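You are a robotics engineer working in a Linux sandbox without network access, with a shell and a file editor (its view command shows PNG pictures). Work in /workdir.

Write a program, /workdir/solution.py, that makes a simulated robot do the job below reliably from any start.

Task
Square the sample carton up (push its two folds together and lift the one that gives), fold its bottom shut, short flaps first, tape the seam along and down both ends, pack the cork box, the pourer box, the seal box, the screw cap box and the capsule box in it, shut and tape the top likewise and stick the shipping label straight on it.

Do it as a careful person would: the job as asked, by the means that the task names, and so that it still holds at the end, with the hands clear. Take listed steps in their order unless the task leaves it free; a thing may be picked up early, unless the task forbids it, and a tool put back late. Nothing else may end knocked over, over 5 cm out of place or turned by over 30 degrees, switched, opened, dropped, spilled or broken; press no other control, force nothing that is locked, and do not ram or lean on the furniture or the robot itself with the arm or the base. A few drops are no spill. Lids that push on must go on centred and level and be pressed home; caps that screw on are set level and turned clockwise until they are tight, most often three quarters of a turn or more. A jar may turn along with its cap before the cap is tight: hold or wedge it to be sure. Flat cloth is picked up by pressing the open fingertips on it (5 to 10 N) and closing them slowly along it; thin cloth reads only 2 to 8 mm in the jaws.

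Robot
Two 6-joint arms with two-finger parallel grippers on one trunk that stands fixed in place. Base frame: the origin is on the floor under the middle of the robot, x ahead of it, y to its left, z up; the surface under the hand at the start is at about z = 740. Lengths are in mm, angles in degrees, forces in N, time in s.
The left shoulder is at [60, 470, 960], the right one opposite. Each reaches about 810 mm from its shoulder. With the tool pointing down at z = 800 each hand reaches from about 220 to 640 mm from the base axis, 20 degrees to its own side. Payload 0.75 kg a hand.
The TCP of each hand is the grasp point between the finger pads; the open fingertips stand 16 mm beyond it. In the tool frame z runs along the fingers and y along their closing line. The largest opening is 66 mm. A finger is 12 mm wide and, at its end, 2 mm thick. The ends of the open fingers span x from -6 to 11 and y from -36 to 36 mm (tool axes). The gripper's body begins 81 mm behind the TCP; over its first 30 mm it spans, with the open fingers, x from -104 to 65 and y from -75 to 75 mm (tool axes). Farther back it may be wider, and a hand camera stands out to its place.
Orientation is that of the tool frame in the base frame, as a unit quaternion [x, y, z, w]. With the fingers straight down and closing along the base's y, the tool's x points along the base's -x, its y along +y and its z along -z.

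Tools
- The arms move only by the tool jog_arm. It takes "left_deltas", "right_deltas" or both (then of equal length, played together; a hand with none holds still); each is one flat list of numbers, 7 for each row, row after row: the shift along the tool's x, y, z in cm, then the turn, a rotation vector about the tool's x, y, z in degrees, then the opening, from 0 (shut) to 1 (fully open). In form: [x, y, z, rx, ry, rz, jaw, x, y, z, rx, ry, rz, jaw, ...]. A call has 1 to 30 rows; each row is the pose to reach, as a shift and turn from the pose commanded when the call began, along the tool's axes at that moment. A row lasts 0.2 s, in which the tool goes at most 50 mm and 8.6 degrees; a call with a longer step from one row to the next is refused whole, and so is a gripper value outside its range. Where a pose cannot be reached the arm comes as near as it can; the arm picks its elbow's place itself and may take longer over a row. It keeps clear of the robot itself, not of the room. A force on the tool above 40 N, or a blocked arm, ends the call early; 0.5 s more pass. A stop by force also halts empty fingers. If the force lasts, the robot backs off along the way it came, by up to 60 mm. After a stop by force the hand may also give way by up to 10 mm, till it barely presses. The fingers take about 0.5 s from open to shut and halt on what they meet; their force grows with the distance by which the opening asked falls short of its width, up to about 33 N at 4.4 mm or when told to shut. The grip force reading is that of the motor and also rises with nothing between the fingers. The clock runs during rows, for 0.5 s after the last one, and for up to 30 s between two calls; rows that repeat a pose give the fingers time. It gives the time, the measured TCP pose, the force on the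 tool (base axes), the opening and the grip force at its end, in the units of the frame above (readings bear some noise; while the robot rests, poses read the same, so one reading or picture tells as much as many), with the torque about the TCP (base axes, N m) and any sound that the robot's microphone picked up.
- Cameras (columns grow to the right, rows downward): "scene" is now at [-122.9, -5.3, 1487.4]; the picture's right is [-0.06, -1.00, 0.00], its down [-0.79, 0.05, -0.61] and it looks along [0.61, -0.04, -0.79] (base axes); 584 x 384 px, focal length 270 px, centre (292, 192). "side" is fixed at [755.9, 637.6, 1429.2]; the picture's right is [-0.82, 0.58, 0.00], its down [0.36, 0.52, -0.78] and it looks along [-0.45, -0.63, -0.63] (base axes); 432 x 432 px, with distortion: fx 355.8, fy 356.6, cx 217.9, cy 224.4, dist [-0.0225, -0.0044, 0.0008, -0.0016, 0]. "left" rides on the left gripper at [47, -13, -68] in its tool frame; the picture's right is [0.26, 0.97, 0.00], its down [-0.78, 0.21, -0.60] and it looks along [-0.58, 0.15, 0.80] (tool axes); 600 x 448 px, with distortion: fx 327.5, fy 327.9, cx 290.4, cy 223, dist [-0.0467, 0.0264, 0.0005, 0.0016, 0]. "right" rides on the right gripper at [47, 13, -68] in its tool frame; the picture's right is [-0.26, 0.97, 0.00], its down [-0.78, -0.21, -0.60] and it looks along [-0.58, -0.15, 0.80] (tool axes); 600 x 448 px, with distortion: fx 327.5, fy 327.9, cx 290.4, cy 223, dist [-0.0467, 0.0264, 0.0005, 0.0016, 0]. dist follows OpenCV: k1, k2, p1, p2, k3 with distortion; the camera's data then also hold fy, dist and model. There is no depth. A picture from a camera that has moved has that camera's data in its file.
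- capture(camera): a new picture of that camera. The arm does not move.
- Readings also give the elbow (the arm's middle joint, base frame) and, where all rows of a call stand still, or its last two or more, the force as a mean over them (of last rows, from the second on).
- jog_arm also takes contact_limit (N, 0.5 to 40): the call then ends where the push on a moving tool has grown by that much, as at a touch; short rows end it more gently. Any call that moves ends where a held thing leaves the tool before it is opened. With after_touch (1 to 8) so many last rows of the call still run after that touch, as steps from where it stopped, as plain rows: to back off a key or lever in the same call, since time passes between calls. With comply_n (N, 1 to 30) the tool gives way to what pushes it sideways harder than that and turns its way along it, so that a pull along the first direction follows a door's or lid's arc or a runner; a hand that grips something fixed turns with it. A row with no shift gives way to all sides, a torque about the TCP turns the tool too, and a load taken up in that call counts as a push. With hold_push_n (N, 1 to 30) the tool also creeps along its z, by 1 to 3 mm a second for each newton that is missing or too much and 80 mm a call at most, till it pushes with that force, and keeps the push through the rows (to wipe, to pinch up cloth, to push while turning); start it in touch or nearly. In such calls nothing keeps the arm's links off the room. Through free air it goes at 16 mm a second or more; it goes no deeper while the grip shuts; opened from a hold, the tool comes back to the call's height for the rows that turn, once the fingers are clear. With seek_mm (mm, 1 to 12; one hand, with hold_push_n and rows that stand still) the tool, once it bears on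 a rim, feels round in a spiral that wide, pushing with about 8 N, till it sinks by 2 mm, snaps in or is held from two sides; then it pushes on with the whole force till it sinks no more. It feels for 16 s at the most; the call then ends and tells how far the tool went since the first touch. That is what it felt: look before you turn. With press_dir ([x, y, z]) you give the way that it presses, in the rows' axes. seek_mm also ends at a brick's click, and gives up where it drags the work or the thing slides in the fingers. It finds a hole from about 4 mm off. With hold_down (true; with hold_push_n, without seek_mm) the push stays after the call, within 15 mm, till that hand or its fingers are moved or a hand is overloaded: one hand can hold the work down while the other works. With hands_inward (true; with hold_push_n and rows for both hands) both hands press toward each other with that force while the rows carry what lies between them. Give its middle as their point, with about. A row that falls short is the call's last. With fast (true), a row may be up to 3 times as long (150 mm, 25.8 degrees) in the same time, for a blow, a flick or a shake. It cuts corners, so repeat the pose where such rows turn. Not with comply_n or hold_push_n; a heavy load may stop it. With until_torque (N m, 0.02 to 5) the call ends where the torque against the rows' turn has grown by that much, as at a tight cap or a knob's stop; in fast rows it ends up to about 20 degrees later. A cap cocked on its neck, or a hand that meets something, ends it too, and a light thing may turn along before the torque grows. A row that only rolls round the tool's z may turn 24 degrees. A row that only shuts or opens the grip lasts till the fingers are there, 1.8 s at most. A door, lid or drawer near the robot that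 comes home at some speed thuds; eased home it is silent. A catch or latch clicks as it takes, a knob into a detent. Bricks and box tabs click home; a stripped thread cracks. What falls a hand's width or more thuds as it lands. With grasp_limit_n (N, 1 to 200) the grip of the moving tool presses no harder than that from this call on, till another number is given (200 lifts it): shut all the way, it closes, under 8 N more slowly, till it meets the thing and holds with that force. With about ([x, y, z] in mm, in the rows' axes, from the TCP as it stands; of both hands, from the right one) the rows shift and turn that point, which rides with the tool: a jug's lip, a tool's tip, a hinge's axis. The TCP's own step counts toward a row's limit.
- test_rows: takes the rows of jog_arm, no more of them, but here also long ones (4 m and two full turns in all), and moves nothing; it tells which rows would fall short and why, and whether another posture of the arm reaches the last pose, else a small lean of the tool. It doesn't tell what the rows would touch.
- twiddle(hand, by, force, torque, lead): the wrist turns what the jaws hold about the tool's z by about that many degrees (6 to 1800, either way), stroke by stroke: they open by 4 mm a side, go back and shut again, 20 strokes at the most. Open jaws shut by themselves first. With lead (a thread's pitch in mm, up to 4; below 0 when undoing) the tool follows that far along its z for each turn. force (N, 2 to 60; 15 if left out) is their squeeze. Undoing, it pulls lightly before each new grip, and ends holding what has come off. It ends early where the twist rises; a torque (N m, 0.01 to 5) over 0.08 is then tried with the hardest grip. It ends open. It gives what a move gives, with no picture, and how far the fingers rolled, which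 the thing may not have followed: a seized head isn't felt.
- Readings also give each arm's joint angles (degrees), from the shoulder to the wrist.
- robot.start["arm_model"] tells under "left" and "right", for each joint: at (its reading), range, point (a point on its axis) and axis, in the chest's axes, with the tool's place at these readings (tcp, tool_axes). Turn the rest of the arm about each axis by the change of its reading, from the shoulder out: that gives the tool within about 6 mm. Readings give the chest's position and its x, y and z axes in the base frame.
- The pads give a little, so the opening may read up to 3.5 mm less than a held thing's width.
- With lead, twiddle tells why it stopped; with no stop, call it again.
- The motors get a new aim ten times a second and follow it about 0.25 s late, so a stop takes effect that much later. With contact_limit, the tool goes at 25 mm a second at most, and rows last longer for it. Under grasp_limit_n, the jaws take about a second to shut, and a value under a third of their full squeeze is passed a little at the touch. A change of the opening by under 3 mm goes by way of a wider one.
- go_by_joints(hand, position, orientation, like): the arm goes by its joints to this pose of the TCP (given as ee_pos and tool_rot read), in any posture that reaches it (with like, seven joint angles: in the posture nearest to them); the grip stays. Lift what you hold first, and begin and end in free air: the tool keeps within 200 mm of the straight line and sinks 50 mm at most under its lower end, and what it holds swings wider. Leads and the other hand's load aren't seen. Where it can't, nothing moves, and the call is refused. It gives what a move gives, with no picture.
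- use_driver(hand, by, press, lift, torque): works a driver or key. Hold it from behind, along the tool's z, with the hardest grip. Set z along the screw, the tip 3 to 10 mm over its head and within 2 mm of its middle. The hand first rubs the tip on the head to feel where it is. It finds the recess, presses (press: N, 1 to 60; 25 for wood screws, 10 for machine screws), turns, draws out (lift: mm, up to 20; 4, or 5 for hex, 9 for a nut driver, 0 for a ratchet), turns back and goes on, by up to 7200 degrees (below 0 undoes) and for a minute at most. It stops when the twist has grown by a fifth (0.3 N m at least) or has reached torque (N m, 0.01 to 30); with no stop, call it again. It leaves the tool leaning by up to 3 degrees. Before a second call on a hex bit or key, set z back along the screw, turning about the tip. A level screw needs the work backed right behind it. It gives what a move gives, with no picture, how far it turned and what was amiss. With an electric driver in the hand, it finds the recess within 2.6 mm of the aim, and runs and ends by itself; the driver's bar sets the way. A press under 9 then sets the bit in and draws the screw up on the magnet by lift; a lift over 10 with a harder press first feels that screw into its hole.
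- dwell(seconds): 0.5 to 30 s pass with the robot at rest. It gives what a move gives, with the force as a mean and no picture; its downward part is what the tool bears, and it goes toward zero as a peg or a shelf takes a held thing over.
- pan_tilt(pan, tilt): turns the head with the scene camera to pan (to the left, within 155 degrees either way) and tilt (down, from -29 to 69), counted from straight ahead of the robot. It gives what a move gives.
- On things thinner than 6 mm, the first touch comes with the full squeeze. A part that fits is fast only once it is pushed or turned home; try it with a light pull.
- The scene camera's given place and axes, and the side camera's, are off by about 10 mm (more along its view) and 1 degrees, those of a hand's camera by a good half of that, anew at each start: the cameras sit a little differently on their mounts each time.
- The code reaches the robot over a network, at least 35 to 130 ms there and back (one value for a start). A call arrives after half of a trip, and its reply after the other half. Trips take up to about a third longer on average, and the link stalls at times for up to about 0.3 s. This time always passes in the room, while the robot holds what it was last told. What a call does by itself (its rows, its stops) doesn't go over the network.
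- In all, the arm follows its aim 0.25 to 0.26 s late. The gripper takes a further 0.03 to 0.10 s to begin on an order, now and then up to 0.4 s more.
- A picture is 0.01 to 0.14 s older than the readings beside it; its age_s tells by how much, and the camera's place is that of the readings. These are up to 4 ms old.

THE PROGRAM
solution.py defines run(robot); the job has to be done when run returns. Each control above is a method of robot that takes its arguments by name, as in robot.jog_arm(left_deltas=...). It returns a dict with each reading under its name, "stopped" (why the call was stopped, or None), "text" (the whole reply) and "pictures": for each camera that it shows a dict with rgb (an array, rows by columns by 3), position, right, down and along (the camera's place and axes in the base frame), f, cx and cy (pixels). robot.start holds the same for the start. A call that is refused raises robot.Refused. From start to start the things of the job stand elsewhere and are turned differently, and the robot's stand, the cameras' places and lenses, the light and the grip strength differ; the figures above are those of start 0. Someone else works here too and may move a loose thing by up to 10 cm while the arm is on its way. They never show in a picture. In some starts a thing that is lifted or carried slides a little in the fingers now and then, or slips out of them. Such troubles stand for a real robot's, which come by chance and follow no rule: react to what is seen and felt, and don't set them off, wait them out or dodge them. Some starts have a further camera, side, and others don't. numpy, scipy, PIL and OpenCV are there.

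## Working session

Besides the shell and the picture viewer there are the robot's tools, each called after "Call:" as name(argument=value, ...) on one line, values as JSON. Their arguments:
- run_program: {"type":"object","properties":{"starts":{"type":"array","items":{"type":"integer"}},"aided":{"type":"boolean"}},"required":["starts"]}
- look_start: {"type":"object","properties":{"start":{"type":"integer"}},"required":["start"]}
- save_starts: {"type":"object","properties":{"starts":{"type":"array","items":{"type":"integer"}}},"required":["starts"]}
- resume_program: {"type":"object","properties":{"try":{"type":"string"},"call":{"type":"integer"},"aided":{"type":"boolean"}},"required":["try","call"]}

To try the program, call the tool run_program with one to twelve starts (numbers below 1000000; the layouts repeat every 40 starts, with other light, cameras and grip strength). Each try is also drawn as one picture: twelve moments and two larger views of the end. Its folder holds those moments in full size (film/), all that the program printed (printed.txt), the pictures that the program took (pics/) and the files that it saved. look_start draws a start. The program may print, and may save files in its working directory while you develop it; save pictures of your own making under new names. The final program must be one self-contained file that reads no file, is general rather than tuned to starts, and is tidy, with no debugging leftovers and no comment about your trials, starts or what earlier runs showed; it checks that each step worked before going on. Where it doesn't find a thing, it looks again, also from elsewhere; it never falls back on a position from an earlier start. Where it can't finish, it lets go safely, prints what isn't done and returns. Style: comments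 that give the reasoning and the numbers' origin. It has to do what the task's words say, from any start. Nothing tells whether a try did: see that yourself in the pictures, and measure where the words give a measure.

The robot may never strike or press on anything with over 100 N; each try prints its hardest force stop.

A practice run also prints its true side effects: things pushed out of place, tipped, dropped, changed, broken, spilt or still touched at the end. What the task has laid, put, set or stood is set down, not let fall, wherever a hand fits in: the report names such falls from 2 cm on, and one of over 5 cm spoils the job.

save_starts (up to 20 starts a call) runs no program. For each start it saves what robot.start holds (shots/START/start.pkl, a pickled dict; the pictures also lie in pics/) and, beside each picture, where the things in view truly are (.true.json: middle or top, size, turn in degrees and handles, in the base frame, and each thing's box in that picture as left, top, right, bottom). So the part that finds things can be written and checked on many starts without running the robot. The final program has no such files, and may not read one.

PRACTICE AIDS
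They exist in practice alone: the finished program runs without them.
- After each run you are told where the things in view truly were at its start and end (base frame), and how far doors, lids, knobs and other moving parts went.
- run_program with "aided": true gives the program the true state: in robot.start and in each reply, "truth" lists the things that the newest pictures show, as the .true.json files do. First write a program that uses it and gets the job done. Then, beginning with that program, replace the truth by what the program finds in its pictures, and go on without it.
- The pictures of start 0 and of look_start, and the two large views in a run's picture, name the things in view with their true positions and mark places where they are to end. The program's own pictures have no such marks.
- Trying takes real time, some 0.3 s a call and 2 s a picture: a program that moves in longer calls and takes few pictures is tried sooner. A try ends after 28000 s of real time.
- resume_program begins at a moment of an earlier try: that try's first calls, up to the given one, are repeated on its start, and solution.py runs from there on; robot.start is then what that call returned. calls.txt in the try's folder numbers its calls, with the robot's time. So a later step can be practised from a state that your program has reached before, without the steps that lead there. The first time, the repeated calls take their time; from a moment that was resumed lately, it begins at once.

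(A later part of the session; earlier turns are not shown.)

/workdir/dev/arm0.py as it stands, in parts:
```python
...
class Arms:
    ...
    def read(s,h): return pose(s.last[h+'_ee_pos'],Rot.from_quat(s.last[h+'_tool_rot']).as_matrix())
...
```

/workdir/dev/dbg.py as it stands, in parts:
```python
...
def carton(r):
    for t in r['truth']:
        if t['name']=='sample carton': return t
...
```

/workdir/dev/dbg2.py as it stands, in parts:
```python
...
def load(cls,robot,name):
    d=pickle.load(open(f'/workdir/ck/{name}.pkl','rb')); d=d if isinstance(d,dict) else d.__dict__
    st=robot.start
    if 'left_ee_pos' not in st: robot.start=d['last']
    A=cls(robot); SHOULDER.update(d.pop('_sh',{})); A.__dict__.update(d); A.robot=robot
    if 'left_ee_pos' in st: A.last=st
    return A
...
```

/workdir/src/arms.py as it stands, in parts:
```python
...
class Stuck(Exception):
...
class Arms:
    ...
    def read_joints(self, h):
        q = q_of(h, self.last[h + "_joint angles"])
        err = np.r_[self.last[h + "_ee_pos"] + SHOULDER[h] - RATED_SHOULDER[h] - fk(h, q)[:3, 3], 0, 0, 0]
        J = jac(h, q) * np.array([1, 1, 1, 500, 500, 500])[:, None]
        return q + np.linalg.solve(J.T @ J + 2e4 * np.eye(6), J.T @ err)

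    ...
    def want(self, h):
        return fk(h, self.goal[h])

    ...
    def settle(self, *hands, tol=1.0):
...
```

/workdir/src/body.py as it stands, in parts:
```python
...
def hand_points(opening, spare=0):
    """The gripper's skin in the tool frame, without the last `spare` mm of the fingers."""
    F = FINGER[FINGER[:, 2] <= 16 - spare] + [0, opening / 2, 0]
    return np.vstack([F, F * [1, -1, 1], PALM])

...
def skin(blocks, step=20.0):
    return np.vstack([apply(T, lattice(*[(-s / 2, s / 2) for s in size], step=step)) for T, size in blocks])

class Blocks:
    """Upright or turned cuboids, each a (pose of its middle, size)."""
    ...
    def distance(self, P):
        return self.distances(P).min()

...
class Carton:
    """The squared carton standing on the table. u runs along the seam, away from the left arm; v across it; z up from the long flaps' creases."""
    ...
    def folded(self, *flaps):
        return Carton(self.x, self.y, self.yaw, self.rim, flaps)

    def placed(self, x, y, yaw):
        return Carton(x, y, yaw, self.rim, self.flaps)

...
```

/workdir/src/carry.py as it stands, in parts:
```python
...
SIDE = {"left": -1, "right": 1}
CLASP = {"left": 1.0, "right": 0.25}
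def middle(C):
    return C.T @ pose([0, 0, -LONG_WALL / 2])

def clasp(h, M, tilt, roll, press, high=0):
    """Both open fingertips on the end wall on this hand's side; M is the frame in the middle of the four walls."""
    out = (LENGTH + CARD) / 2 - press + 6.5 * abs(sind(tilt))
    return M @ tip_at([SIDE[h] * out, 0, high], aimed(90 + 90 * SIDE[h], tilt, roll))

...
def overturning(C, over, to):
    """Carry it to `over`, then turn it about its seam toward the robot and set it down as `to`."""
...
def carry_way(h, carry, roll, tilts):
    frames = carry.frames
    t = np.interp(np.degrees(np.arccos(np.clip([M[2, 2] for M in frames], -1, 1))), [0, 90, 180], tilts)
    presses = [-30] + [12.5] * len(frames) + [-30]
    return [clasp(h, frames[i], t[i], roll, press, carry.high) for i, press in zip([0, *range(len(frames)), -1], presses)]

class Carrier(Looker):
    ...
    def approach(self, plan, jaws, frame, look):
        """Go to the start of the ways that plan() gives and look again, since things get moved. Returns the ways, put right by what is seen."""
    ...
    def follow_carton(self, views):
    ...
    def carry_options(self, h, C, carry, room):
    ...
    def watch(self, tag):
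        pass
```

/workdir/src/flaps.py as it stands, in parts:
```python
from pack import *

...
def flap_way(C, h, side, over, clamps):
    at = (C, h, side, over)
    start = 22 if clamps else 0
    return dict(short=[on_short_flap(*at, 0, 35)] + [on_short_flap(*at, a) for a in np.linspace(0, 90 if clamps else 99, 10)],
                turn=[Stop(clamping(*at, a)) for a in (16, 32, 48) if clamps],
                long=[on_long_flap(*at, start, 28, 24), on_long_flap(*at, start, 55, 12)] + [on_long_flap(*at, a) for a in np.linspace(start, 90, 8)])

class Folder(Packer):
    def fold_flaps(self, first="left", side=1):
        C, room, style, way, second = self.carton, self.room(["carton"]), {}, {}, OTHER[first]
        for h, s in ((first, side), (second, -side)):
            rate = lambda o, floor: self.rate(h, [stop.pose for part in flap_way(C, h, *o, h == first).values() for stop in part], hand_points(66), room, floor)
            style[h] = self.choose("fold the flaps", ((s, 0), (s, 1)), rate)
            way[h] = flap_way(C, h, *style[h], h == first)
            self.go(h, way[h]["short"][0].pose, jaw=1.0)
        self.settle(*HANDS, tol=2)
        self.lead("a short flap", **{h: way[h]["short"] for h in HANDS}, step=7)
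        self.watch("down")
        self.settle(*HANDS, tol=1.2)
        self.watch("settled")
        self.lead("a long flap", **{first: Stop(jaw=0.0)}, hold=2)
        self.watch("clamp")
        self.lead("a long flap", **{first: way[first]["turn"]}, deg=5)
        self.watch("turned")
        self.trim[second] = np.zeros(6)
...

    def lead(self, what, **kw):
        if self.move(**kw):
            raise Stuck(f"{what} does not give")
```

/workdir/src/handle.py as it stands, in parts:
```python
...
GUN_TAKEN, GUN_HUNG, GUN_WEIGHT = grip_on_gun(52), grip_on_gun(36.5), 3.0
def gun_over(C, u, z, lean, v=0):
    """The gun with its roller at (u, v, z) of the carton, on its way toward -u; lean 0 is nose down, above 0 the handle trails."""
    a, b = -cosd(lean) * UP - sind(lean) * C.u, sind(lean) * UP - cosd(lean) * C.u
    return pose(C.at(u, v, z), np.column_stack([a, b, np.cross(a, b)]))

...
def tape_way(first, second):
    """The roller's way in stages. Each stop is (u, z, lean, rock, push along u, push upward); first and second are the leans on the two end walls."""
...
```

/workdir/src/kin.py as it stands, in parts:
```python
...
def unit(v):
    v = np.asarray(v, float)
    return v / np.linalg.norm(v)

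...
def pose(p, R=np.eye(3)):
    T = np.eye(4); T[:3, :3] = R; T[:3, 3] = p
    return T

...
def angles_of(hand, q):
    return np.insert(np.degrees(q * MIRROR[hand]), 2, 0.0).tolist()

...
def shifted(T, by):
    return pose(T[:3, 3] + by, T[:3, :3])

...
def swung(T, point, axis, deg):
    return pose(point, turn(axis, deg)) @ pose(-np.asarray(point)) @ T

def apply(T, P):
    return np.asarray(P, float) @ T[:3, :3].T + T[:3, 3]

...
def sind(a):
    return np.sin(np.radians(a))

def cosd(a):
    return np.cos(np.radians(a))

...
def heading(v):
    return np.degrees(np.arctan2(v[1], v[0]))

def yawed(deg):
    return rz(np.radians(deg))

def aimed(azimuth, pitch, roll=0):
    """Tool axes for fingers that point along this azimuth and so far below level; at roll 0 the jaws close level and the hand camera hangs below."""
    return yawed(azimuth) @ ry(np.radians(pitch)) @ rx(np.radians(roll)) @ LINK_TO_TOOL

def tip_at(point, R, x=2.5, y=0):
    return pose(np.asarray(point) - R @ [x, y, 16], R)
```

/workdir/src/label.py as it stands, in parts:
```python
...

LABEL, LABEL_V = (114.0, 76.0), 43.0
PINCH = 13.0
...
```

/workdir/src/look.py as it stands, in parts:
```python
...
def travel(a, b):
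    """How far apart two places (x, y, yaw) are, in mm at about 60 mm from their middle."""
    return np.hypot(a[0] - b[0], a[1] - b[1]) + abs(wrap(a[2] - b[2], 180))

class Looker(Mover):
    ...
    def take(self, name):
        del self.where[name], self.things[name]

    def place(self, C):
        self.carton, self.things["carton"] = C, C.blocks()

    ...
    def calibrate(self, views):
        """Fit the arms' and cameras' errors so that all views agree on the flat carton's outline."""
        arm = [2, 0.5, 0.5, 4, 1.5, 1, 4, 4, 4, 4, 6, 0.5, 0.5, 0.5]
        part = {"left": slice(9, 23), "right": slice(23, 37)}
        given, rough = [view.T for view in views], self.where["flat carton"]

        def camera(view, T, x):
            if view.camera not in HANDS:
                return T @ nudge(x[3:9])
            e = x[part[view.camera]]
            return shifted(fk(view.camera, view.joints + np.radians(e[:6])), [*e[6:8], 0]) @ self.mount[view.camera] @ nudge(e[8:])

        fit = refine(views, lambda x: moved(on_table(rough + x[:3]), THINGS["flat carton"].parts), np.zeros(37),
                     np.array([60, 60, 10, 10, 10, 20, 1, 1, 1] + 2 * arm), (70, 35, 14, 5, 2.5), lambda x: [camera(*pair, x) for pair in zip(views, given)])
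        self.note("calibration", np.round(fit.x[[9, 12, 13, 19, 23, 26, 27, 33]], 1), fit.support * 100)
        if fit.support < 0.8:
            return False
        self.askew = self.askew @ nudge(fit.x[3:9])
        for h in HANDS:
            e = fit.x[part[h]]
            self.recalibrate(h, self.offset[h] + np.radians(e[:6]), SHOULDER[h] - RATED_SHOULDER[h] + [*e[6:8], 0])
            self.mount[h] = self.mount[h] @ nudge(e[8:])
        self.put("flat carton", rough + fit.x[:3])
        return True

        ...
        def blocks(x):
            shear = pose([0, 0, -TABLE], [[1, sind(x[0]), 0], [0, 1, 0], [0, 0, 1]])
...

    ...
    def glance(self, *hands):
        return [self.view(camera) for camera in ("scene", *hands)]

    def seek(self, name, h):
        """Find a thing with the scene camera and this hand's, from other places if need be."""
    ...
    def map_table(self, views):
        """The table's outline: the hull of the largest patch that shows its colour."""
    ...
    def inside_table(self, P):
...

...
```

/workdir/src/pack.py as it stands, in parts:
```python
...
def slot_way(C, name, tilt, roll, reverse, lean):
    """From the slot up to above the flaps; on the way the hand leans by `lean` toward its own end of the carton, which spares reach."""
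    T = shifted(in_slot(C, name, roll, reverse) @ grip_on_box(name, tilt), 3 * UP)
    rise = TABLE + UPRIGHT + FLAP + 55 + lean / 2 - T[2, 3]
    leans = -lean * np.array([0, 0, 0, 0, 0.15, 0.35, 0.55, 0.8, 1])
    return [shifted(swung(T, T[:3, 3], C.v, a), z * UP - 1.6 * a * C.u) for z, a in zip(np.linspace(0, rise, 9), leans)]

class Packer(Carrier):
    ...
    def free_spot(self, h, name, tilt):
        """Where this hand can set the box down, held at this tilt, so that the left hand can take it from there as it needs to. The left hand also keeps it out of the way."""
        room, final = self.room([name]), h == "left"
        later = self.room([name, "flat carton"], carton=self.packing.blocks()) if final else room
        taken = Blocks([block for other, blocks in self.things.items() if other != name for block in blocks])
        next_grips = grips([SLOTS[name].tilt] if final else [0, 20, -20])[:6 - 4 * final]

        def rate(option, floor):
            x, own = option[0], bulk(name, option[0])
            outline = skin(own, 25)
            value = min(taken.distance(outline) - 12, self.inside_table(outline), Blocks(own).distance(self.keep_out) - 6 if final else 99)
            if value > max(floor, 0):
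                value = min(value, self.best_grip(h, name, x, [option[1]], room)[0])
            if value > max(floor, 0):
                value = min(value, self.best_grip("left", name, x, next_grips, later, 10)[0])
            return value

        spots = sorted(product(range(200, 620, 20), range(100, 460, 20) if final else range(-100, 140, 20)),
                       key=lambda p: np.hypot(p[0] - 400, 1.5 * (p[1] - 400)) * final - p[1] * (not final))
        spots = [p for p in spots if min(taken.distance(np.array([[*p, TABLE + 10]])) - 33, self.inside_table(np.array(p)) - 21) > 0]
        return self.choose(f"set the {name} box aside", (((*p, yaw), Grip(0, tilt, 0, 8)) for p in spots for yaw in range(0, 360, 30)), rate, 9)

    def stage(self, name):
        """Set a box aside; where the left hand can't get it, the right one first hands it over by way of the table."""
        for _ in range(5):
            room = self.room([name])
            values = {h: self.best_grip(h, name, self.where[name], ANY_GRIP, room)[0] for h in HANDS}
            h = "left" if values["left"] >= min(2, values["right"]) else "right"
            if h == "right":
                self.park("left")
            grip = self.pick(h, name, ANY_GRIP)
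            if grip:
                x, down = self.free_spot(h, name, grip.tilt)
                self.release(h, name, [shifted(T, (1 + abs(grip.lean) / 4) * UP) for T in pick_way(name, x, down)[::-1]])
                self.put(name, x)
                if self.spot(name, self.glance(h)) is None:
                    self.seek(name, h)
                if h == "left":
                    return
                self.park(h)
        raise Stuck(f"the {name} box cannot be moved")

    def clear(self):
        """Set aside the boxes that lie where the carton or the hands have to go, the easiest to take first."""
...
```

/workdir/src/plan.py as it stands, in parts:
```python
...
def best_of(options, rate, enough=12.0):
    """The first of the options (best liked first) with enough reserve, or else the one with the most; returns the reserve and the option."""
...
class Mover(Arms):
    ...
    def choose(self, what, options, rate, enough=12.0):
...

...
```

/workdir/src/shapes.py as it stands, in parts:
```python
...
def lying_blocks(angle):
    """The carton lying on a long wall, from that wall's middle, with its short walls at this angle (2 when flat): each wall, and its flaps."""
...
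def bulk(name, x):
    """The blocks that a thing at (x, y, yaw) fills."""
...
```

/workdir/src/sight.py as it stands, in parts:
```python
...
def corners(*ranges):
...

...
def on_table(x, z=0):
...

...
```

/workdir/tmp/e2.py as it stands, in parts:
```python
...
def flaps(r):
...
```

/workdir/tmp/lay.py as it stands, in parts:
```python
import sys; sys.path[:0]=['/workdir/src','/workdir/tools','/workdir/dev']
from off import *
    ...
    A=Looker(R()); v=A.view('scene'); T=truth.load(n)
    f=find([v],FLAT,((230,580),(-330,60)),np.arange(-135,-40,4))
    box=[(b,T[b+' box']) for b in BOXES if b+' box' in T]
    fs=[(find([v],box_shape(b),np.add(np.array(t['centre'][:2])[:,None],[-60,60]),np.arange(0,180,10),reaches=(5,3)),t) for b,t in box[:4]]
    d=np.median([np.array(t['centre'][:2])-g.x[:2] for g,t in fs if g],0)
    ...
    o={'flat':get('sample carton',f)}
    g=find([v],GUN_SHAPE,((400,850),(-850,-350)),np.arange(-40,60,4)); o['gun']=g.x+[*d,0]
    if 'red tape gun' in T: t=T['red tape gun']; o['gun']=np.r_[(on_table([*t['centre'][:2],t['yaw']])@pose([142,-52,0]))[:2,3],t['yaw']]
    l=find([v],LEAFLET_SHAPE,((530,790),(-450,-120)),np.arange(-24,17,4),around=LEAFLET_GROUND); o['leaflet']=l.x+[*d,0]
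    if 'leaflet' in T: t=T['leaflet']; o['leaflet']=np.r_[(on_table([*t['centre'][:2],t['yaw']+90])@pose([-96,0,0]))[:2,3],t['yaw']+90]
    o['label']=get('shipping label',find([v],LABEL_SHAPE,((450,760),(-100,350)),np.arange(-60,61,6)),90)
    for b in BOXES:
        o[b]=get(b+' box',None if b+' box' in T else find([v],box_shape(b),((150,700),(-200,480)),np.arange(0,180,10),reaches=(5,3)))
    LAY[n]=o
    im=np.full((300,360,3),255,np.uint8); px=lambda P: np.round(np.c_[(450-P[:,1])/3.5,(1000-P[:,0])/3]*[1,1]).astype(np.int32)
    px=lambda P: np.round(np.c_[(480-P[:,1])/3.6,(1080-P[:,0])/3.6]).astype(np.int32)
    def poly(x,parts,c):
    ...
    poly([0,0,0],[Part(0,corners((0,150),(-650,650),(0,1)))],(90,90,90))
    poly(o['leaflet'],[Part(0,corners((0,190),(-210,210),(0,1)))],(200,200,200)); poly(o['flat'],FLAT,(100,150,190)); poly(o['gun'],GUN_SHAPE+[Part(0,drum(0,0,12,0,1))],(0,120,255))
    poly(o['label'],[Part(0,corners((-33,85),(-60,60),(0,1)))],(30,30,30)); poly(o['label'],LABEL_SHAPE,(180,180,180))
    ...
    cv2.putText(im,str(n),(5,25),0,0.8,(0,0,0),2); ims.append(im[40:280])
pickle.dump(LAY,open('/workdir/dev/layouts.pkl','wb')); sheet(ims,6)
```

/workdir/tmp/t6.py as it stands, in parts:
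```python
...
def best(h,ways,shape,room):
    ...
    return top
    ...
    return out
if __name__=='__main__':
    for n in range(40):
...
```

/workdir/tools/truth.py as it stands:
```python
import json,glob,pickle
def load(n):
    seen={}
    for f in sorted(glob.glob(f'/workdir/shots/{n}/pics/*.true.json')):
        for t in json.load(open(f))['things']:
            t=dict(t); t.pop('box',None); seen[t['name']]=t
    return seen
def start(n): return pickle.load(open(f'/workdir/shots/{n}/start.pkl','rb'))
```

```bash
cd /workdir; cat > src/square.py <<'E'
from pack import *

# (angle of the short walls, roll of the carton onto its lower inner fold)
OPENING = [(2, 0), (9, 0), (20, 0), (32, 0), (47, 0), (62, 0), (70, 5), (80, 11), (90, 17), (100, 23), (115, 32), (130, 42),
           (115, 32), (100, 22), (86, 12), (72, 4), (60, 0), (48, 0)]
FOLD_STYLES = {"left": [(v, lean, over) for lean in (0, 12, -12, 24) for v in (-10, -35) for over in (0, 1)],
               "right": [(v, 0, over) for v in (-10, -35) for over in (0, 1)]}
SQUEEZE_AT = {"left": 122.0, "right": 138.0}
RAISE_STYLES = {h: [(tilt, roll, pitch, last) for pitch in pitches for tilt in (25, 10, 38, 0) for last in (30, 18, 42) for roll in (180, 0)]
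                for h, pitches in (("left", (0,)), ("right", (0, 15, 30)))}

def folds(angle, roll):
    R = ry(np.radians(roll))
    return {"left": [120, 0, HINGE] + R @ [-240, 0, 0], "right": [120, 0, HINGE] + R @ [170 * cosd(angle), 0, 170 * sind(angle)]}

def at_fold(F, h, style, angle=2, roll=0, out=0, up=0):
    """The shut fingers' leading edge at this hand's fold, the hand leaning away from the carton."""
    v, lean, over = style
    if h == "left":
        R = rx(np.radians(lean)) @ ry(-np.radians(max(21, angle - roll - 32))) @ aimed(0, 90, 180 * over)
        edge = dict(x=9 if R[0, 0] > 0 else -1.5)
    else:
        R = ry(np.radians(30)) @ aimed(90, 90, 180 * over)
        edge = dict(x=4, y=-2 * np.sign(R[0, 1]))
    return F @ tip_at(folds(angle, roll)[h] + [SIDE[h] * out, v, up], R, **edge)

def fold_way(F, h, style):
    return [at_fold(F, h, style, out=12, up=45), at_fold(F, h, style, out=10)] + [at_fold(F, h, style, *step) for step in OPENING]

def lying_middle(F):
    return F @ pose([0, 0, HINGE + 85], rx(np.pi / 2))

def squeezing(F, h, tilt, roll, pitch, angle, press):
    """The clasp on the lying carton, whose short walls stand at this angle; the left hand's lower tip and the right hand's tips follow their walls."""
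    r = SQUEEZE_AT[h] - 33 * (h == "left")
    T = clasp(h, lying_middle(F), tilt, roll, press)
    T = swung(T, T[:3, 3] + 16 * T[:3, 2], F[:3, 1], -SIDE[h] * pitch)
    return shifted(T, F[:3, :3] @ [r * cosd(angle), 0, r * (sind(angle) - 1) + SQUEEZE_AT[h] - 85])

def rising(F, C):
    """The middle of the carton on its way from lying at F to standing as C."""
    a, b, yaw = lying_middle(F), middle(C), heading(F[:3, 0])
    frames = [a]
    for f, z in zip(np.linspace(0, 1, 11), (150, 168, 174, 176, 176, 176, 174, 170, 166, 160, 152)):
        g = np.clip(1.4 * f - 0.4, 0, 1)
        frames.append(pose([*(a[:2, 3] + g * (b[:2, 3] - a[:2, 3])), TABLE + z], yawed(yaw + g * (C.yaw - yaw)) @ rx(np.pi / 2 * (1 - f))))
    return frames + [b]

def raise_way(F, C, h, style, angle=55):
    tilt, roll, pitch, last = style
    steps = [(angle - 8, -24), (angle - 3, -8)] + list(zip(np.linspace(angle, 90, 5), (2, 4, 6, 9, 12.5)))
    way, frames = [squeezing(F, h, tilt, roll, pitch, *step) for step in steps], rising(F, C)
    for M, t in zip(frames[1:], np.linspace(tilt, last, len(frames) - 1)):
        way.append(M @ inv(frames[0]) @ squeezing(F, h, t, roll, pitch, 90, 12.5))
    return way + [shifted(way[-1], 42 * SIDE[h] * C.u)]

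def drag_way(h, start, end, style):
    """The shut fingertips pressed on top of the flat carton while it goes from one place to the other."""
    v, azimuth, pitch, roll = style
    point = [-95, v, 8.5] if h == "left" else [190, v, 13.5]
    places = [apply(on_table(x), point) for x in np.linspace(start, end, 5)]
    way = [tip_at(p, aimed(heading(p - SHOULDER[h]) + azimuth, pitch, roll)) for p in places]
    return [shifted(way[0], 45 * UP), *way, shifted(way[-1], 45 * UP)]

DRAG_STYLES = [(v, azimuth, pitch, roll) for pitch in (65, 50, 80, 40) for v in (0, -35) for azimuth in (0, -25, 25) for roll in (180, 0)]

class Squarer(Packer):
    def best_fold(self, F, h, room):
        return best_of(FOLD_STYLES[h], lambda style, floor: self.rate(h, fold_way(F, h, style), hand_points(0, 20), room, floor))

    def best_raise(self, F, h, room):
        return best_of(RAISE_STYLES[h], lambda style, floor: self.rate(h, raise_way(F, self.taping, h, style), hand_points(66 * CLASP[h]), room, floor))

    def rate_flat(self, x, floor):
        """The reserve for squaring the carton at this place, and for getting it there."""
        F, now, room = on_table(x), self.where["flat carton"], self.room(["flat carton", *BOXES])
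        fixtures = Blocks([block for name in ("gun", "label", "leaflet") for block in self.things[name]])
        apart = [fixtures.distance(skin(bulk("flat carton", y), 30)) for y in np.linspace(now, x, 5)]
        value = min(apart[-1] - 12, self.inside_table(apply(F, corners((-120, 290), (-50, 50), (0,)))) - 10, 99 if min(apart) > min(apart[0] - 2, 8) else -50)
        tube = skin([(pose([0, 0, 0]), [LENGTH, WIDTH + 4, LONG_WALL + 2 * FLAP])], 40)
        checks = [lambda: min(fixtures.distance(apply(M, tube)) for M in rising(F, self.taping)) - 10]
        checks += [lambda h=h, best=best: best(F, h, room)[0] for best in (self.best_fold, self.best_raise) for h in ("right", "left")]
        for check in checks:
            if value > floor:
                value = min(value, check())
        return value

    def flat_place(self):
        now = self.where["flat carton"]
        if self.rate_flat(now, -99) >= 8:
            return now
        places = [np.array(x, float) for x in product(range(340, 470, 20), range(-220, -40, 20), range(-100, -69, 10))]
        return self.choose("square the carton", sorted(places, key=lambda x: travel(x, now) + 3 * abs(x[2] - now[2])), self.rate_flat, 12)

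    def follow_flat(self, views):
        off = self.spot("flat carton", views)
        if off is None:
            self.seek("flat carton", "right")
        return np.inf if off is None else off

    def flat_frame(self):
        return on_table(self.where["flat carton"])

    def drag(self, end):
        def plan():
            way, room = lambda h, style: drag_way(h, self.where["flat carton"], end, style), self.room(["flat carton"])
            return {h: way(h, self.choose("drag the carton", DRAG_STYLES, lambda o, floor: self.rate(h, way(h, o), hand_points(0, 20), room, floor))) for h in HANDS}

        ways = self.approach(plan, dict(left=0.0, right=0.0), self.flat_frame, self.follow_flat)
        self.lead("the flat carton", **{h: [ways[h][1], Stop(push=-4 * UP), *ways[h][2:-1], Stop(push=FREE), ways[h][-1]] for h in HANDS}, step=10, deg=4)
        self.put("flat carton", end)
        self.follow_flat(self.glance(*HANDS))

    def tips(self, style):
        """Where the two leading edges are, by the readings."""
        return {h: (self.tcp(h) @ inv(at_fold(np.eye(4), h, style[h])) @ [*folds(2, 0)[h] + [0, style[h][0], 0], 1])[:3] for h in HANDS}

    def crack_open(self, height):
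        """Push the folds together and lift the right one; returns the frame of the carton as it then lies between the fingers, or None if it stays flat."""
        style = {}

        def plan():
            for h in HANDS:
                style[h] = self.best_fold(self.flat_frame(), h, self.room(["flat carton"]))[1]
            return {h: fold_way(self.flat_frame(), h, style[h])[:1] for h in HANDS}

        self.approach(plan, dict(left=0.0, right=0.0), self.flat_frame, self.follow_flat)
        F = self.flat_frame()
        way = lambda h, *step, **kw: at_fold(F, h, style[h], *step, **kw)
        # With the trailing edge on the table, the leading one is 3.8 mm (left) or 2 mm (right) above it: that tells the true heights.
        self.lead("the way to the folds", **{h: [way(h, out=9, up=8), way(h, out=9, up=-5 - 7.5 * (h == "right"))] for h in HANDS}, step=9, hold=1)
        error = {h: tip[2] - TABLE - (3.8 if h == "left" else 2.0) for h, tip in self.tips(style).items()}
        up = {"left": error["left"] + 0.3, "right": error["right"] + height - 9.6}
        self.lead("the table", **{h: way(h, out=9, up=up[h] + 2 * (h == "right")) for h in HANDS}, step=6)
        self.lead("the folds", **{h: way(h, out=3, up=up[h]) for h in HANDS}, step=4)
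        self.settle(*HANDS, tol=0.5)
        self.note("heights", (error, {h: apply(inv(F), tip).round(1) for h, tip in self.tips(style).items()}))
        squeeze = lambda h, force, angle: Stop(way(h, angle, up=up[h]), -SIDE[h] * force * F[:3, 0])
        self.lead("the folds", **{h: [squeeze(h, 3, 2), squeeze(h, 20, 2)] for h in HANDS}, step=3)
        flat = self.tips(style)
        self.watch("squeezed")
        self.lead("the folds", **{h: [squeeze(h, 20, 9), squeeze(h, 14, 20)] for h in HANDS}, step=5)
        tips = self.tips(style)
        shrunk = np.linalg.norm(flat["left"] - flat["right"]) - np.linalg.norm(tips["left"] - tips["right"])
        self.note("shrunk", ({h: apply(inv(F), tip).round(1) for h, tip in flat.items()}, {h: apply(inv(F), tip).round(1) for h, tip in tips.items()}), shrunk)
        self.watch("lifted")
        if 3.5 < shrunk < 20:
            return F, style, up
        self.lead("the folds", **{h: [squeeze(h, 10, 2), squeeze(h, 0, 2), way(h, out=12), way(h, out=12, up=45)] for h in HANDS}, step=10)

    def open_up(self):
        """Open the tube and bend its folds on to 130 degrees, so that they stay about half open by themselves."""
        for height in (12, 11, 13, 10, 12, 14):
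            opened = self.crack_open(height)
            if opened:
                break
        else:
            raise Stuck("the flat carton does not open")
        F, style, up = opened
        stops = {h: [] for h in HANDS}
        for h, (angle, roll) in product(HANDS, OPENING[3:]):
            ends = folds(angle, roll)
            force = np.interp(angle, [32, 62], [7, 3]) * SIDE[h] * F[:3, :3] @ unit(ends["left"] - ends["right"])
            stops[h].append(Stop(at_fold(F, h, style[h], angle, roll, out=3, up=up[h]), force))
        for part in (slice(0, 3), slice(3, 6), slice(6, 9), slice(9, 13), slice(13, None)):
            self.lead("the carton", **{h: stops[h][part] for h in HANDS}, step=12, deg=4)
            self.watch("rolling")
        self.lead("the carton", **{h: [Stop(shifted(self.want(h), 18 * SIDE[h] * F[:3, 0]), FREE), shifted(self.want(h), F[:3, :3] @ [45 * SIDE[h], 0, 45])] for h in HANDS}, step=12)
        self.gape = 55.0
        self.follow_lying(self.glance(*HANDS))

    def follow_lying(self, views):
        old = self.where["flat carton"]
        fit = self.fit_carton(views, lambda x: lying_blocks(x[0]), [*old, self.gape], [12])
        if fit.support < 0.5:
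            raise Stuck("the carton is not lying as it should")
        self.where["flat carton"], self.gape = fit.x[:3], fit.x[3]
        self.things["flat carton"] = [(self.flat_frame() @ T, size) for T, size in lying_blocks(self.gape)]
        return travel(old, fit.x)

    def stand_up(self):
        """Squeeze the tube square between both hands and turn it bottom up."""
        def plan():
            F, room = self.flat_frame(), self.room(["flat carton"])
            return {h: raise_way(F, self.taping, h, self.best_raise(F, h, room)[1], self.gape) for h in HANDS}

        ways = self.approach(plan, CLASP, self.flat_frame, self.follow_lying)
        for part, step in ((slice(0, 7), 8), (slice(7, -2), 16), (slice(-2, -1), 8), (slice(-1, None), 10)):
            self.lead("the carton", **{h: ways[h][part] for h in HANDS}, step=step, deg=5)
            self.watch("raising")
        self.take("flat carton")
        self.place(self.taping)
        self.follow_carton(self.glance(*HANDS))
E
sed -i 's/^from pack import \*/from square import */; s/class Folder(Packer)/class Folder(Squarer)/' src/flaps.py
python - <<'E'
s=open('/workdir/src/flaps.py').read()
s=s[:s.index("    def lead(self")].rstrip()+"\n"
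open('/workdir/src/flaps.py','w').write(s)
s=open('/workdir/src/label.py').read()
s=s.replace("LABEL, LABEL_V = (114.0, 76.0), 43.0","LABEL_V = 43.0")
open('/workdir/src/label.py','w').write(s)
E
cat > src/job.py <<'E'
from label import *

def near(x, y, yaw, xs, ys, yaws):
    """Places around this one, the nearest first."""
    steps = sorted(product(xs, ys, yaws), key=lambda d: np.hypot(d[0], d[1]) + 3 * abs(d[2]))
    return [np.add([x, y, yaw], d) for d in steps]

def low_points(poses, opening):
    P = np.vstack([apply(T, hand_points(opening)) for T in poses])
    return P[P[:, 2] < TABLE + 55]

class Job(Labeller):
    def fixtures(self):
        return Blocks([block for name in ("gun", "label", "leaflet") for block in self.things[name]])

    def rate_taping(self, x, floor):
        C, room = Carton(*x, BOTTOM_UP), self.room(["flat carton", "carton", "gun", *BOXES])
        value = min(self.fixtures().distance(skin(C.blocks(), 40)) - 15, self.inside_table(C.at(-LENGTH / 2, 0, 0)) + 15)
        gun = np.vstack([hand_points(22), apply(inv(GUN_HUNG), skin(GUN, 40))])
        for rim, side in ((BOTTOM_UP, -1), (UPRIGHT, 1)):
            C = Carton(*x, rim)
            way = [gun_over(C, *stop[:3]) @ GUN_HUNG for stage in tape_way(45, -58) for stop in stage.stops]
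            if value > floor:
                value = min(value, self.rate("right", way, gun, room, floor) + 6)
            for h in HANDS:
                if value > floor:
                    value = min(value, self.best_flap_style(C, h, side, room)[0])
        return value

    def overturn_plan(self, C, x):
        return overturning(C, C.placed(x[0] + 10, x[1] - 60, x[2] - 6), Carton(*x, UPRIGHT))

    def rate_packing(self, x, floor):
        C, room = self.taping.folded(90, 90, 90, 90), self.room(["flat carton", "carton", *BOXES])
        carry = self.overturn_plan(C, x)
        tube = apply(inv(middle(C)), skin(C.blocks(), 40))
        value = min(min(self.fixtures().distance(apply(M, tube)) for M in carry.frames) - 10, self.inside_table(carry.result.at(0, -40, 0)))
        for h in HANDS:
            if value > floor:
                value = min(value, best_of(*self.carry_options(h, C, carry, room))[0])
        return value

    def lay_out(self):
        """Choose where the carton is taped and packed, and gather the points near the table that it and the left hand will pass."""
        self.taping = Carton(*self.choose("tape the carton", near(370, -190, -47, range(-15, 76, 15), range(-20, 81, 20), range(-10, 11, 5)), self.rate_taping, 10), BOTTOM_UP)
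        x = self.choose("pack the carton", near(345, -45, -75, range(-30, 46, 15), range(-30, 31, 15), (-8, 0, 8)), self.rate_packing, 9)
        self.packing = Carton(*x, UPRIGHT)
        C, room = self.taping.folded(90, 90, 90, 90), self.room(["flat carton", *BOXES])
        carry = self.overturn_plan(C, x)
        style = best_of(*self.carry_options("left", C, carry, room))[1]
        tube = apply(inv(middle(C)), skin([(middle(C) @ pose([0, 0, -FLAP / 2]), [LENGTH + 30, WIDTH + 30, BOTTOM_UP])], 25))
        P = np.vstack([apply(M, tube) for M in carry.frames])
        self.later = np.vstack([P[P[:, 2] < TABLE + 50], low_points(carry_way("left", carry, *style), 66)])

    def square(self):
        for _ in range(4):
            now, x = self.where["flat carton"], self.flat_place()
            F, room = on_table(x), self.room(["flat carton", *BOXES])
            footprints = [skin(bulk("flat carton", y), 25) for y in np.linspace(now, x, 5)]
            ways = [(fold_way(F, "left", self.best_fold(F, "left", room)[1]), 0), (raise_way(F, self.taping, "left", self.best_raise(F, "left", room)[1]), 66)]
            self.keep_out = np.vstack([self.later, *footprints, *(low_points(*way) for way in ways)])
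            self.clear()
            if travel(now, x) < 1:
                break
            self.drag(x)
        self.open_up()
        self.stand_up()
        self.keep_out = self.later
E
python - <<'E'
s=open('/workdir/src/flaps.py').read()
a=s.index("class Folder"); b=s.index("        self.lead(\"a short flap\"")
s=s[:a]+'''class Folder(Squarer):
    def best_flap_style(self, C, h, side, room):
        """The left hand works on this side of the seam and clamps its long flap, the right one on the other."""
        poses = lambda style: [stop.pose for part in flap_way(C, h, *style, h == "left").values() for stop in part]
        return best_of([(-SIDE[h] * side, over) for over in (0, 1)], lambda style, floor: self.rate(h, poses(style), hand_points(66), room, floor))

    def fold_flaps(self):
        # The hands press on the two corners that are still a little sharp, which squares the carton; overturning swaps them.
        side, style, first, second = 1 if self.carton.rim == UPRIGHT else -1, {}, "left", "right"

        def plan():
            for h in HANDS:
                style[h] = self.best_flap_style(self.carton, h, side, self.room(["carton"]))[1]
            return {h: flap_way(self.carton, h, *style[h], h == first)["short"][:1] for h in HANDS}

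        self.approach(plan, dict(left=1.0, right=1.0), lambda: self.carton.T, self.follow_carton)
        C = self.carton
        way = {h: flap_way(C, h, *style[h], h == first) for h in HANDS}
'''+s[b:]
open('/workdir/src/flaps.py','w').write(s)
E
cat > dev/mock.py <<'E'
"""dry run of the planning over the layouts: no physics, no pictures"""
import sys; sys.path[:0]=['/workdir/src','/workdir/dev']
from job import *
import pickle, time, traceback
np.set_printoptions(precision=1,suppress=True,linewidth=220,legacy='1.25')
LAY=pickle.load(open('/workdir/dev/layouts.pkl','rb'))
class Mock(Job):
    def __init__(s,n,verbose=False):
        class R: start={f'{h}_{k}':v for h in HANDS for k,v in (('joint angles',angles_of(h,PARKED[h])),('ee_pos',fk(h,PARKED[h])[:3,3]),('opening',66))}
        Mover.__init__(s,R()); s.where,s.carton,s.notes,s.verbose={},None,[],verbose
        s.mount={h:pose([47,13*SIDE[h],-68],Rot.from_matrix(np.array([[-.26*SIDE[h],.97,0],[-.78,-.21*SIDE[h],-.6],[-.58,-.15*SIDE[h],.8]]).T).as_matrix()) for h in HANDS}
        for k,x in LAY[n].items():
            if k=='rims': s.rims=x
            else: s.put('flat carton' if k=='flat' else k,x)
        s.gun_home=s.where['gun']; s.shear=0; s.flaps_seen=np.full(4,90.)
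    def read_joints(s,h): return s.goal[h] if hasattr(s,'goal') else PARKED[h]
    def call(s,name,**k): s.calls+=1; return dict(stopped=None,text='')
    def report(s,r): pass
    def view(s,c): s.calls+=1
    def note(s,what,best=None,top=None):
        s.notes.append((what,best,top))
        if s.verbose: print('  ',what,best,top and round(top,1))
    def spot(s,name,views,sure=0): return 0
    def spot_carton(s,views): return 0
    def fit_carton(s,views,blocks,x,leeway): return Fit(np.array(x,float),1,0)
    def holds(s,h,name): return True
    def tips(s,style):
        s.k=getattr(s,'k',0)+1; t=Job.tips(s,style)
        if s.k%4==1: return {'left':[0,0,743.8],'right':[0,0,742]}
        return t
def dry(n,steps,verbose=False):
    t0=time.time(); A=Mock(n,verbose); err=''
    try: steps(A)
    except Stuck as e: err='STUCK '+str(e)
    return A,err,time.time()-t0
E
python - <<'E'
s=open('/workdir/tmp/lay.py').read()
s=s.replace("FLAT,((230","THINGS['flat carton'].parts,((230").replace("poly(o['flat'],FLAT","poly(o['flat'],THINGS['flat carton'].parts").replace("box_shape(b)","THINGS[b].parts").replace("GUN_SHAPE","THINGS['gun'].parts").replace("LEAFLET_SHAPE","THINGS['leaflet'].parts").replace("LEAFLET_GROUND","THINGS['leaflet'].around").replace("LABEL_SHAPE","THINGS['label'].parts").replace("reaches=(5,3)","reaches=(15,5)")
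s=s.replace("    LAY[n]=o\n","""    V=[v]
    if 'side' in S['pictures']: V.append(A.view('side'))
    for w in V: w.T=shifted(w.T,[*d,0]) if w is v else w.T
    A.map_table(V); o['rims']=A.rims; v.T=shifted(v.T,[*-d,0])
    if n==37: o['gun']=np.array([590,-560,10.])
    if n==29: o['leaflet']=np.array([640,-250,-5.])
    LAY[n]=o
""")
open('/workdir/tmp/lay.py','w').write(s)
E
python tmp/lay.py; cat > tmp/d1.py <<'E'
import sys; sys.path[:0]=['/workdir/dev']
from mock import *
from multiprocessing import Pool
def steps(A): A.lay_out(); A.square()
def one(n):
    A,err,t=dry(n,steps,len(sys.argv)==2)
    g=lambda w:[f'{np.round(b if np.ndim(b[0])==0 else b[0]).astype(int).tolist()}:{t:.0f}'.replace(' ','') for a,b,t in A.notes if a.startswith(w) and b is not None]
    return ' '.join(map(str,[n,f'{t:.0f}s',round(A.inside_table(np.array([400,-100]))),'T',*g('tape the'),'P',*g('pack the'),'F',*g('square the'),'S',*g('set the'),err]))
if __name__=='__main__':
    for r in Pool(2).imap(one,list(map(int,sys.argv[1:])) or range(40)): print(r,flush=True)
E
export OMP_NUM_THREADS=1 OPENBLAS_NUM_THREADS=1; python tmp/d1.py 8
```

```text
8 2s 157 T [355,-170,-52]:-57 P F S STUCK there is no way to tape the carton
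```

```bash
cd /workdir && wc -l src/*.py dev/*.py && cat src/job.py && cat tmp/d1.py dev/mock.py
```

```text
   149 src/arms.py
    95 src/body.py
    87 src/carry.py
    71 src/flaps.py
    93 src/handle.py
    68 src/job.py
   119 src/kin.py
    49 src/label.py
   226 src/look.py
   163 src/pack.py
   126 src/plan.py
    56 src/shapes.py
   209 src/sight.py
   193 src/square.py
    59 dev/arm0.py
   154 dev/arms.py
    55 dev/body.py
    30 dev/cam0.py
    88 dev/dbg.py
   102 dev/dbg2.py
    20 dev/dbg3.py
    89 dev/kin.py
    35 dev/mock.py
    32 dev/off.py
  2368 total
from label import *

def near(x, y, yaw, xs, ys, yaws):
    """Places around this one, the nearest first."""
    steps = sorted(product(xs, ys, yaws), key=lambda d: np.hypot(d[0], d[1]) + 3 * abs(d[2]))
    return [np.add([x, y, yaw], d) for d in steps]

def low_points(poses, opening):
    P = np.vstack([apply(T, hand_points(opening)) for T in poses])
    return P[P[:, 2] < TABLE + 55]

class Job(Labeller):
    def fixtures(self):
        return Blocks([block for name in ("gun", "label", "leaflet") for block in self.things[name]])

    def rate_taping(self, x, floor):
        C, room = Carton(*x, BOTTOM_UP), self.room(["flat carton", "carton", "gun", *BOXES])
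        value = min(self.fixtures().distance(skin(C.blocks(), 40)) - 15, self.inside_table(C.at(-LENGTH / 2, 0, 0)) + 15)
        gun = np.vstack([hand_points(22), apply(inv(GUN_HUNG), skin(GUN, 40))])
        for rim, side in ((BOTTOM_UP, -1), (UPRIGHT, 1)):
            C = Carton(*x, rim)
            way = [gun_over(C, *stop[:3]) @ GUN_HUNG for stage in tape_way(45, -58) for stop in stage.stops]
            if value > floor:
                value = min(value, self.rate("right", way, gun, room, floor) + 6)
            for h in HANDS:
                if value > floor:
                    value = min(value, self.best_flap_style(C, h, side, room)[0])
        return value

    def overturn_plan(self, C, x):
        return overturning(C, C.placed(x[0] + 10, x[1] - 60, x[2] - 6), Carton(*x, UPRIGHT))

    def rate_packing(self, x, floor):
        C, room = self.taping.folded(90, 90, 90, 90), self.room(["flat carton", "carton", *BOXES])
        carry = self.overturn_plan(C, x)
        tube = apply(inv(middle(C)), skin(C.blocks(), 40))
        value = min(min(self.fixtures().distance(apply(M, tube)) for M in carry.frames) - 10, self.inside_table(carry.result.at(0, -40, 0)))
        for h in HANDS:
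            if value > floor:
                value = min(value, best_of(*self.carry_options(h, C, carry, room))[0])
        return value

    def lay_out(self):
        """Choose where the carton is taped and packed, and gather the points near the table that it and the left hand will pass."""
        self.taping = Carton(*self.choose("tape the carton", near(370, -190, -47, range(-15, 76, 15), range(-20, 81, 20), range(-10, 11, 5)), self.rate_taping, 10), BOTTOM_UP)
        x = self.choose("pack the carton", near(345, -45, -75, range(-30, 46, 15), range(-30, 31, 15), (-8, 0, 8)), self.rate_packing, 9)
        self.packing = Carton(*x, UPRIGHT)
        C, room = self.taping.folded(90, 90, 90, 90), self.room(["flat carton", *BOXES])
        carry = self.overturn_plan(C, x)
        style = best_of(*self.carry_options("left", C, carry, room))[1]
        tube = apply(inv(middle(C)), skin([(middle(C) @ pose([0, 0, -FLAP / 2]), [LENGTH + 30, WIDTH + 30, BOTTOM_UP])], 25))
        P = np.vstack([apply(M, tube) for M in carry.frames])
        self.later = np.vstack([P[P[:, 2] < TABLE + 50], low_points(carry_way("left", carry, *style), 66)])

    def square(self):
        for _ in range(4):
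            now, x = self.where["flat carton"], self.flat_place()
            F, room = on_table(x), self.room(["flat carton", *BOXES])
            footprints = [skin(bulk("flat carton", y), 25) for y in np.linspace(now, x, 5)]
            ways = [(fold_way(F, "left", self.best_fold(F, "left", room)[1]), 0), (raise_way(F, self.taping, "left", self.best_raise(F, "left", room)[1]), 66)]
            self.keep_out = np.vstack([self.later, *footprints, *(low_points(*way) for way in ways)])
            self.clear()
            if travel(now, x) < 1:
                break
            self.drag(x)
        self.open_up()
        self.stand_up()
        self.keep_out = self.later
import sys; sys.path[:0]=['/workdir/dev']
from mock import *
from multiprocessing import Pool
def steps(A): A.lay_out(); A.square()
def one(n):
    A,err,t=dry(n,steps,len(sys.argv)==2)
    g=lambda w:[f'{np.round(b if np.ndim(b[0])==0 else b[0]).astype(int).tolist()}:{t:.0f}'.replace(' ','') for a,b,t in A.notes if a.startswith(w) and b is not None]
    return ' '.join(map(str,[n,f'{t:.0f}s',round(A.inside_table(np.array([400,-100]))),'T',*g('tape the'),'P',*g('pack the'),'F',*g('square the'),'S',*g('set the'),err]))
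if __name__=='__main__':
    for r in Pool(2).imap(one,list(map(int,sys.argv[1:])) or range(40)): print(r,flush=True)
"""dry run of the planning over the layouts: no physics, no pictures"""
import sys; sys.path[:0]=['/workdir/src','/workdir/dev']
from job import *
import pickle, time, traceback
np.set_printoptions(precision=1,suppress=True,linewidth=220,legacy='1.25')
LAY=pickle.load(open('/workdir/dev/layouts.pkl','rb'))
class Mock(Job):
    def __init__(s,n,verbose=False):
        class R: start={f'{h}_{k}':v for h in HANDS for k,v in (('joint angles',angles_of(h,PARKED[h])),('ee_pos',fk(h,PARKED[h])[:3,3]),('opening',66))}
        Mover.__init__(s,R()); s.where,s.carton,s.notes,s.verbose={},None,[],verbose
        s.mount={h:pose([47,13*SIDE[h],-68],Rot.from_matrix(np.array([[-.26*SIDE[h],.97,0],[-.78,-.21*SIDE[h],-.6],[-.58,-.15*SIDE[h],.8]]).T).as_matrix()) for h in HANDS}
        for k,x in LAY[n].items():
            if k=='rims': s.rims=x
            else: s.put('flat carton' if k=='flat' else k,x)
        s.gun_home=s.where['gun']; s.shear=0; s.flaps_seen=np.full(4,90.)
    def read_joints(s,h): return s.goal[h] if hasattr(s,'goal') else PARKED[h]
    def call(s,name,**k): s.calls+=1; return dict(stopped=None,text='')
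    def report(s,r): pass
    def view(s,c): s.calls+=1
    def note(s,what,best=None,top=None):
        s.notes.append((what,best,top))
        if s.verbose: print('  ',what,best,top and round(top,1))
    def spot(s,name,views,sure=0): return 0
    def spot_carton(s,views): return 0
    def fit_carton(s,views,blocks,x,leeway): return Fit(np.array(x,float),1,0)
    def holds(s,h,name): return True
    def tips(s,style):
        s.k=getattr(s,'k',0)+1; t=Job.tips(s,style)
        if s.k%4==1: return {'left':[0,0,743.8],'right':[0,0,742]}
        return t
def dry(n,steps,verbose=False):
    t0=time.time(); A=Mock(n,verbose); err=''
    try: steps(A)
    except Stuck as e: err='STUCK '+str(e)
    return A,err,time.time()-t0
```

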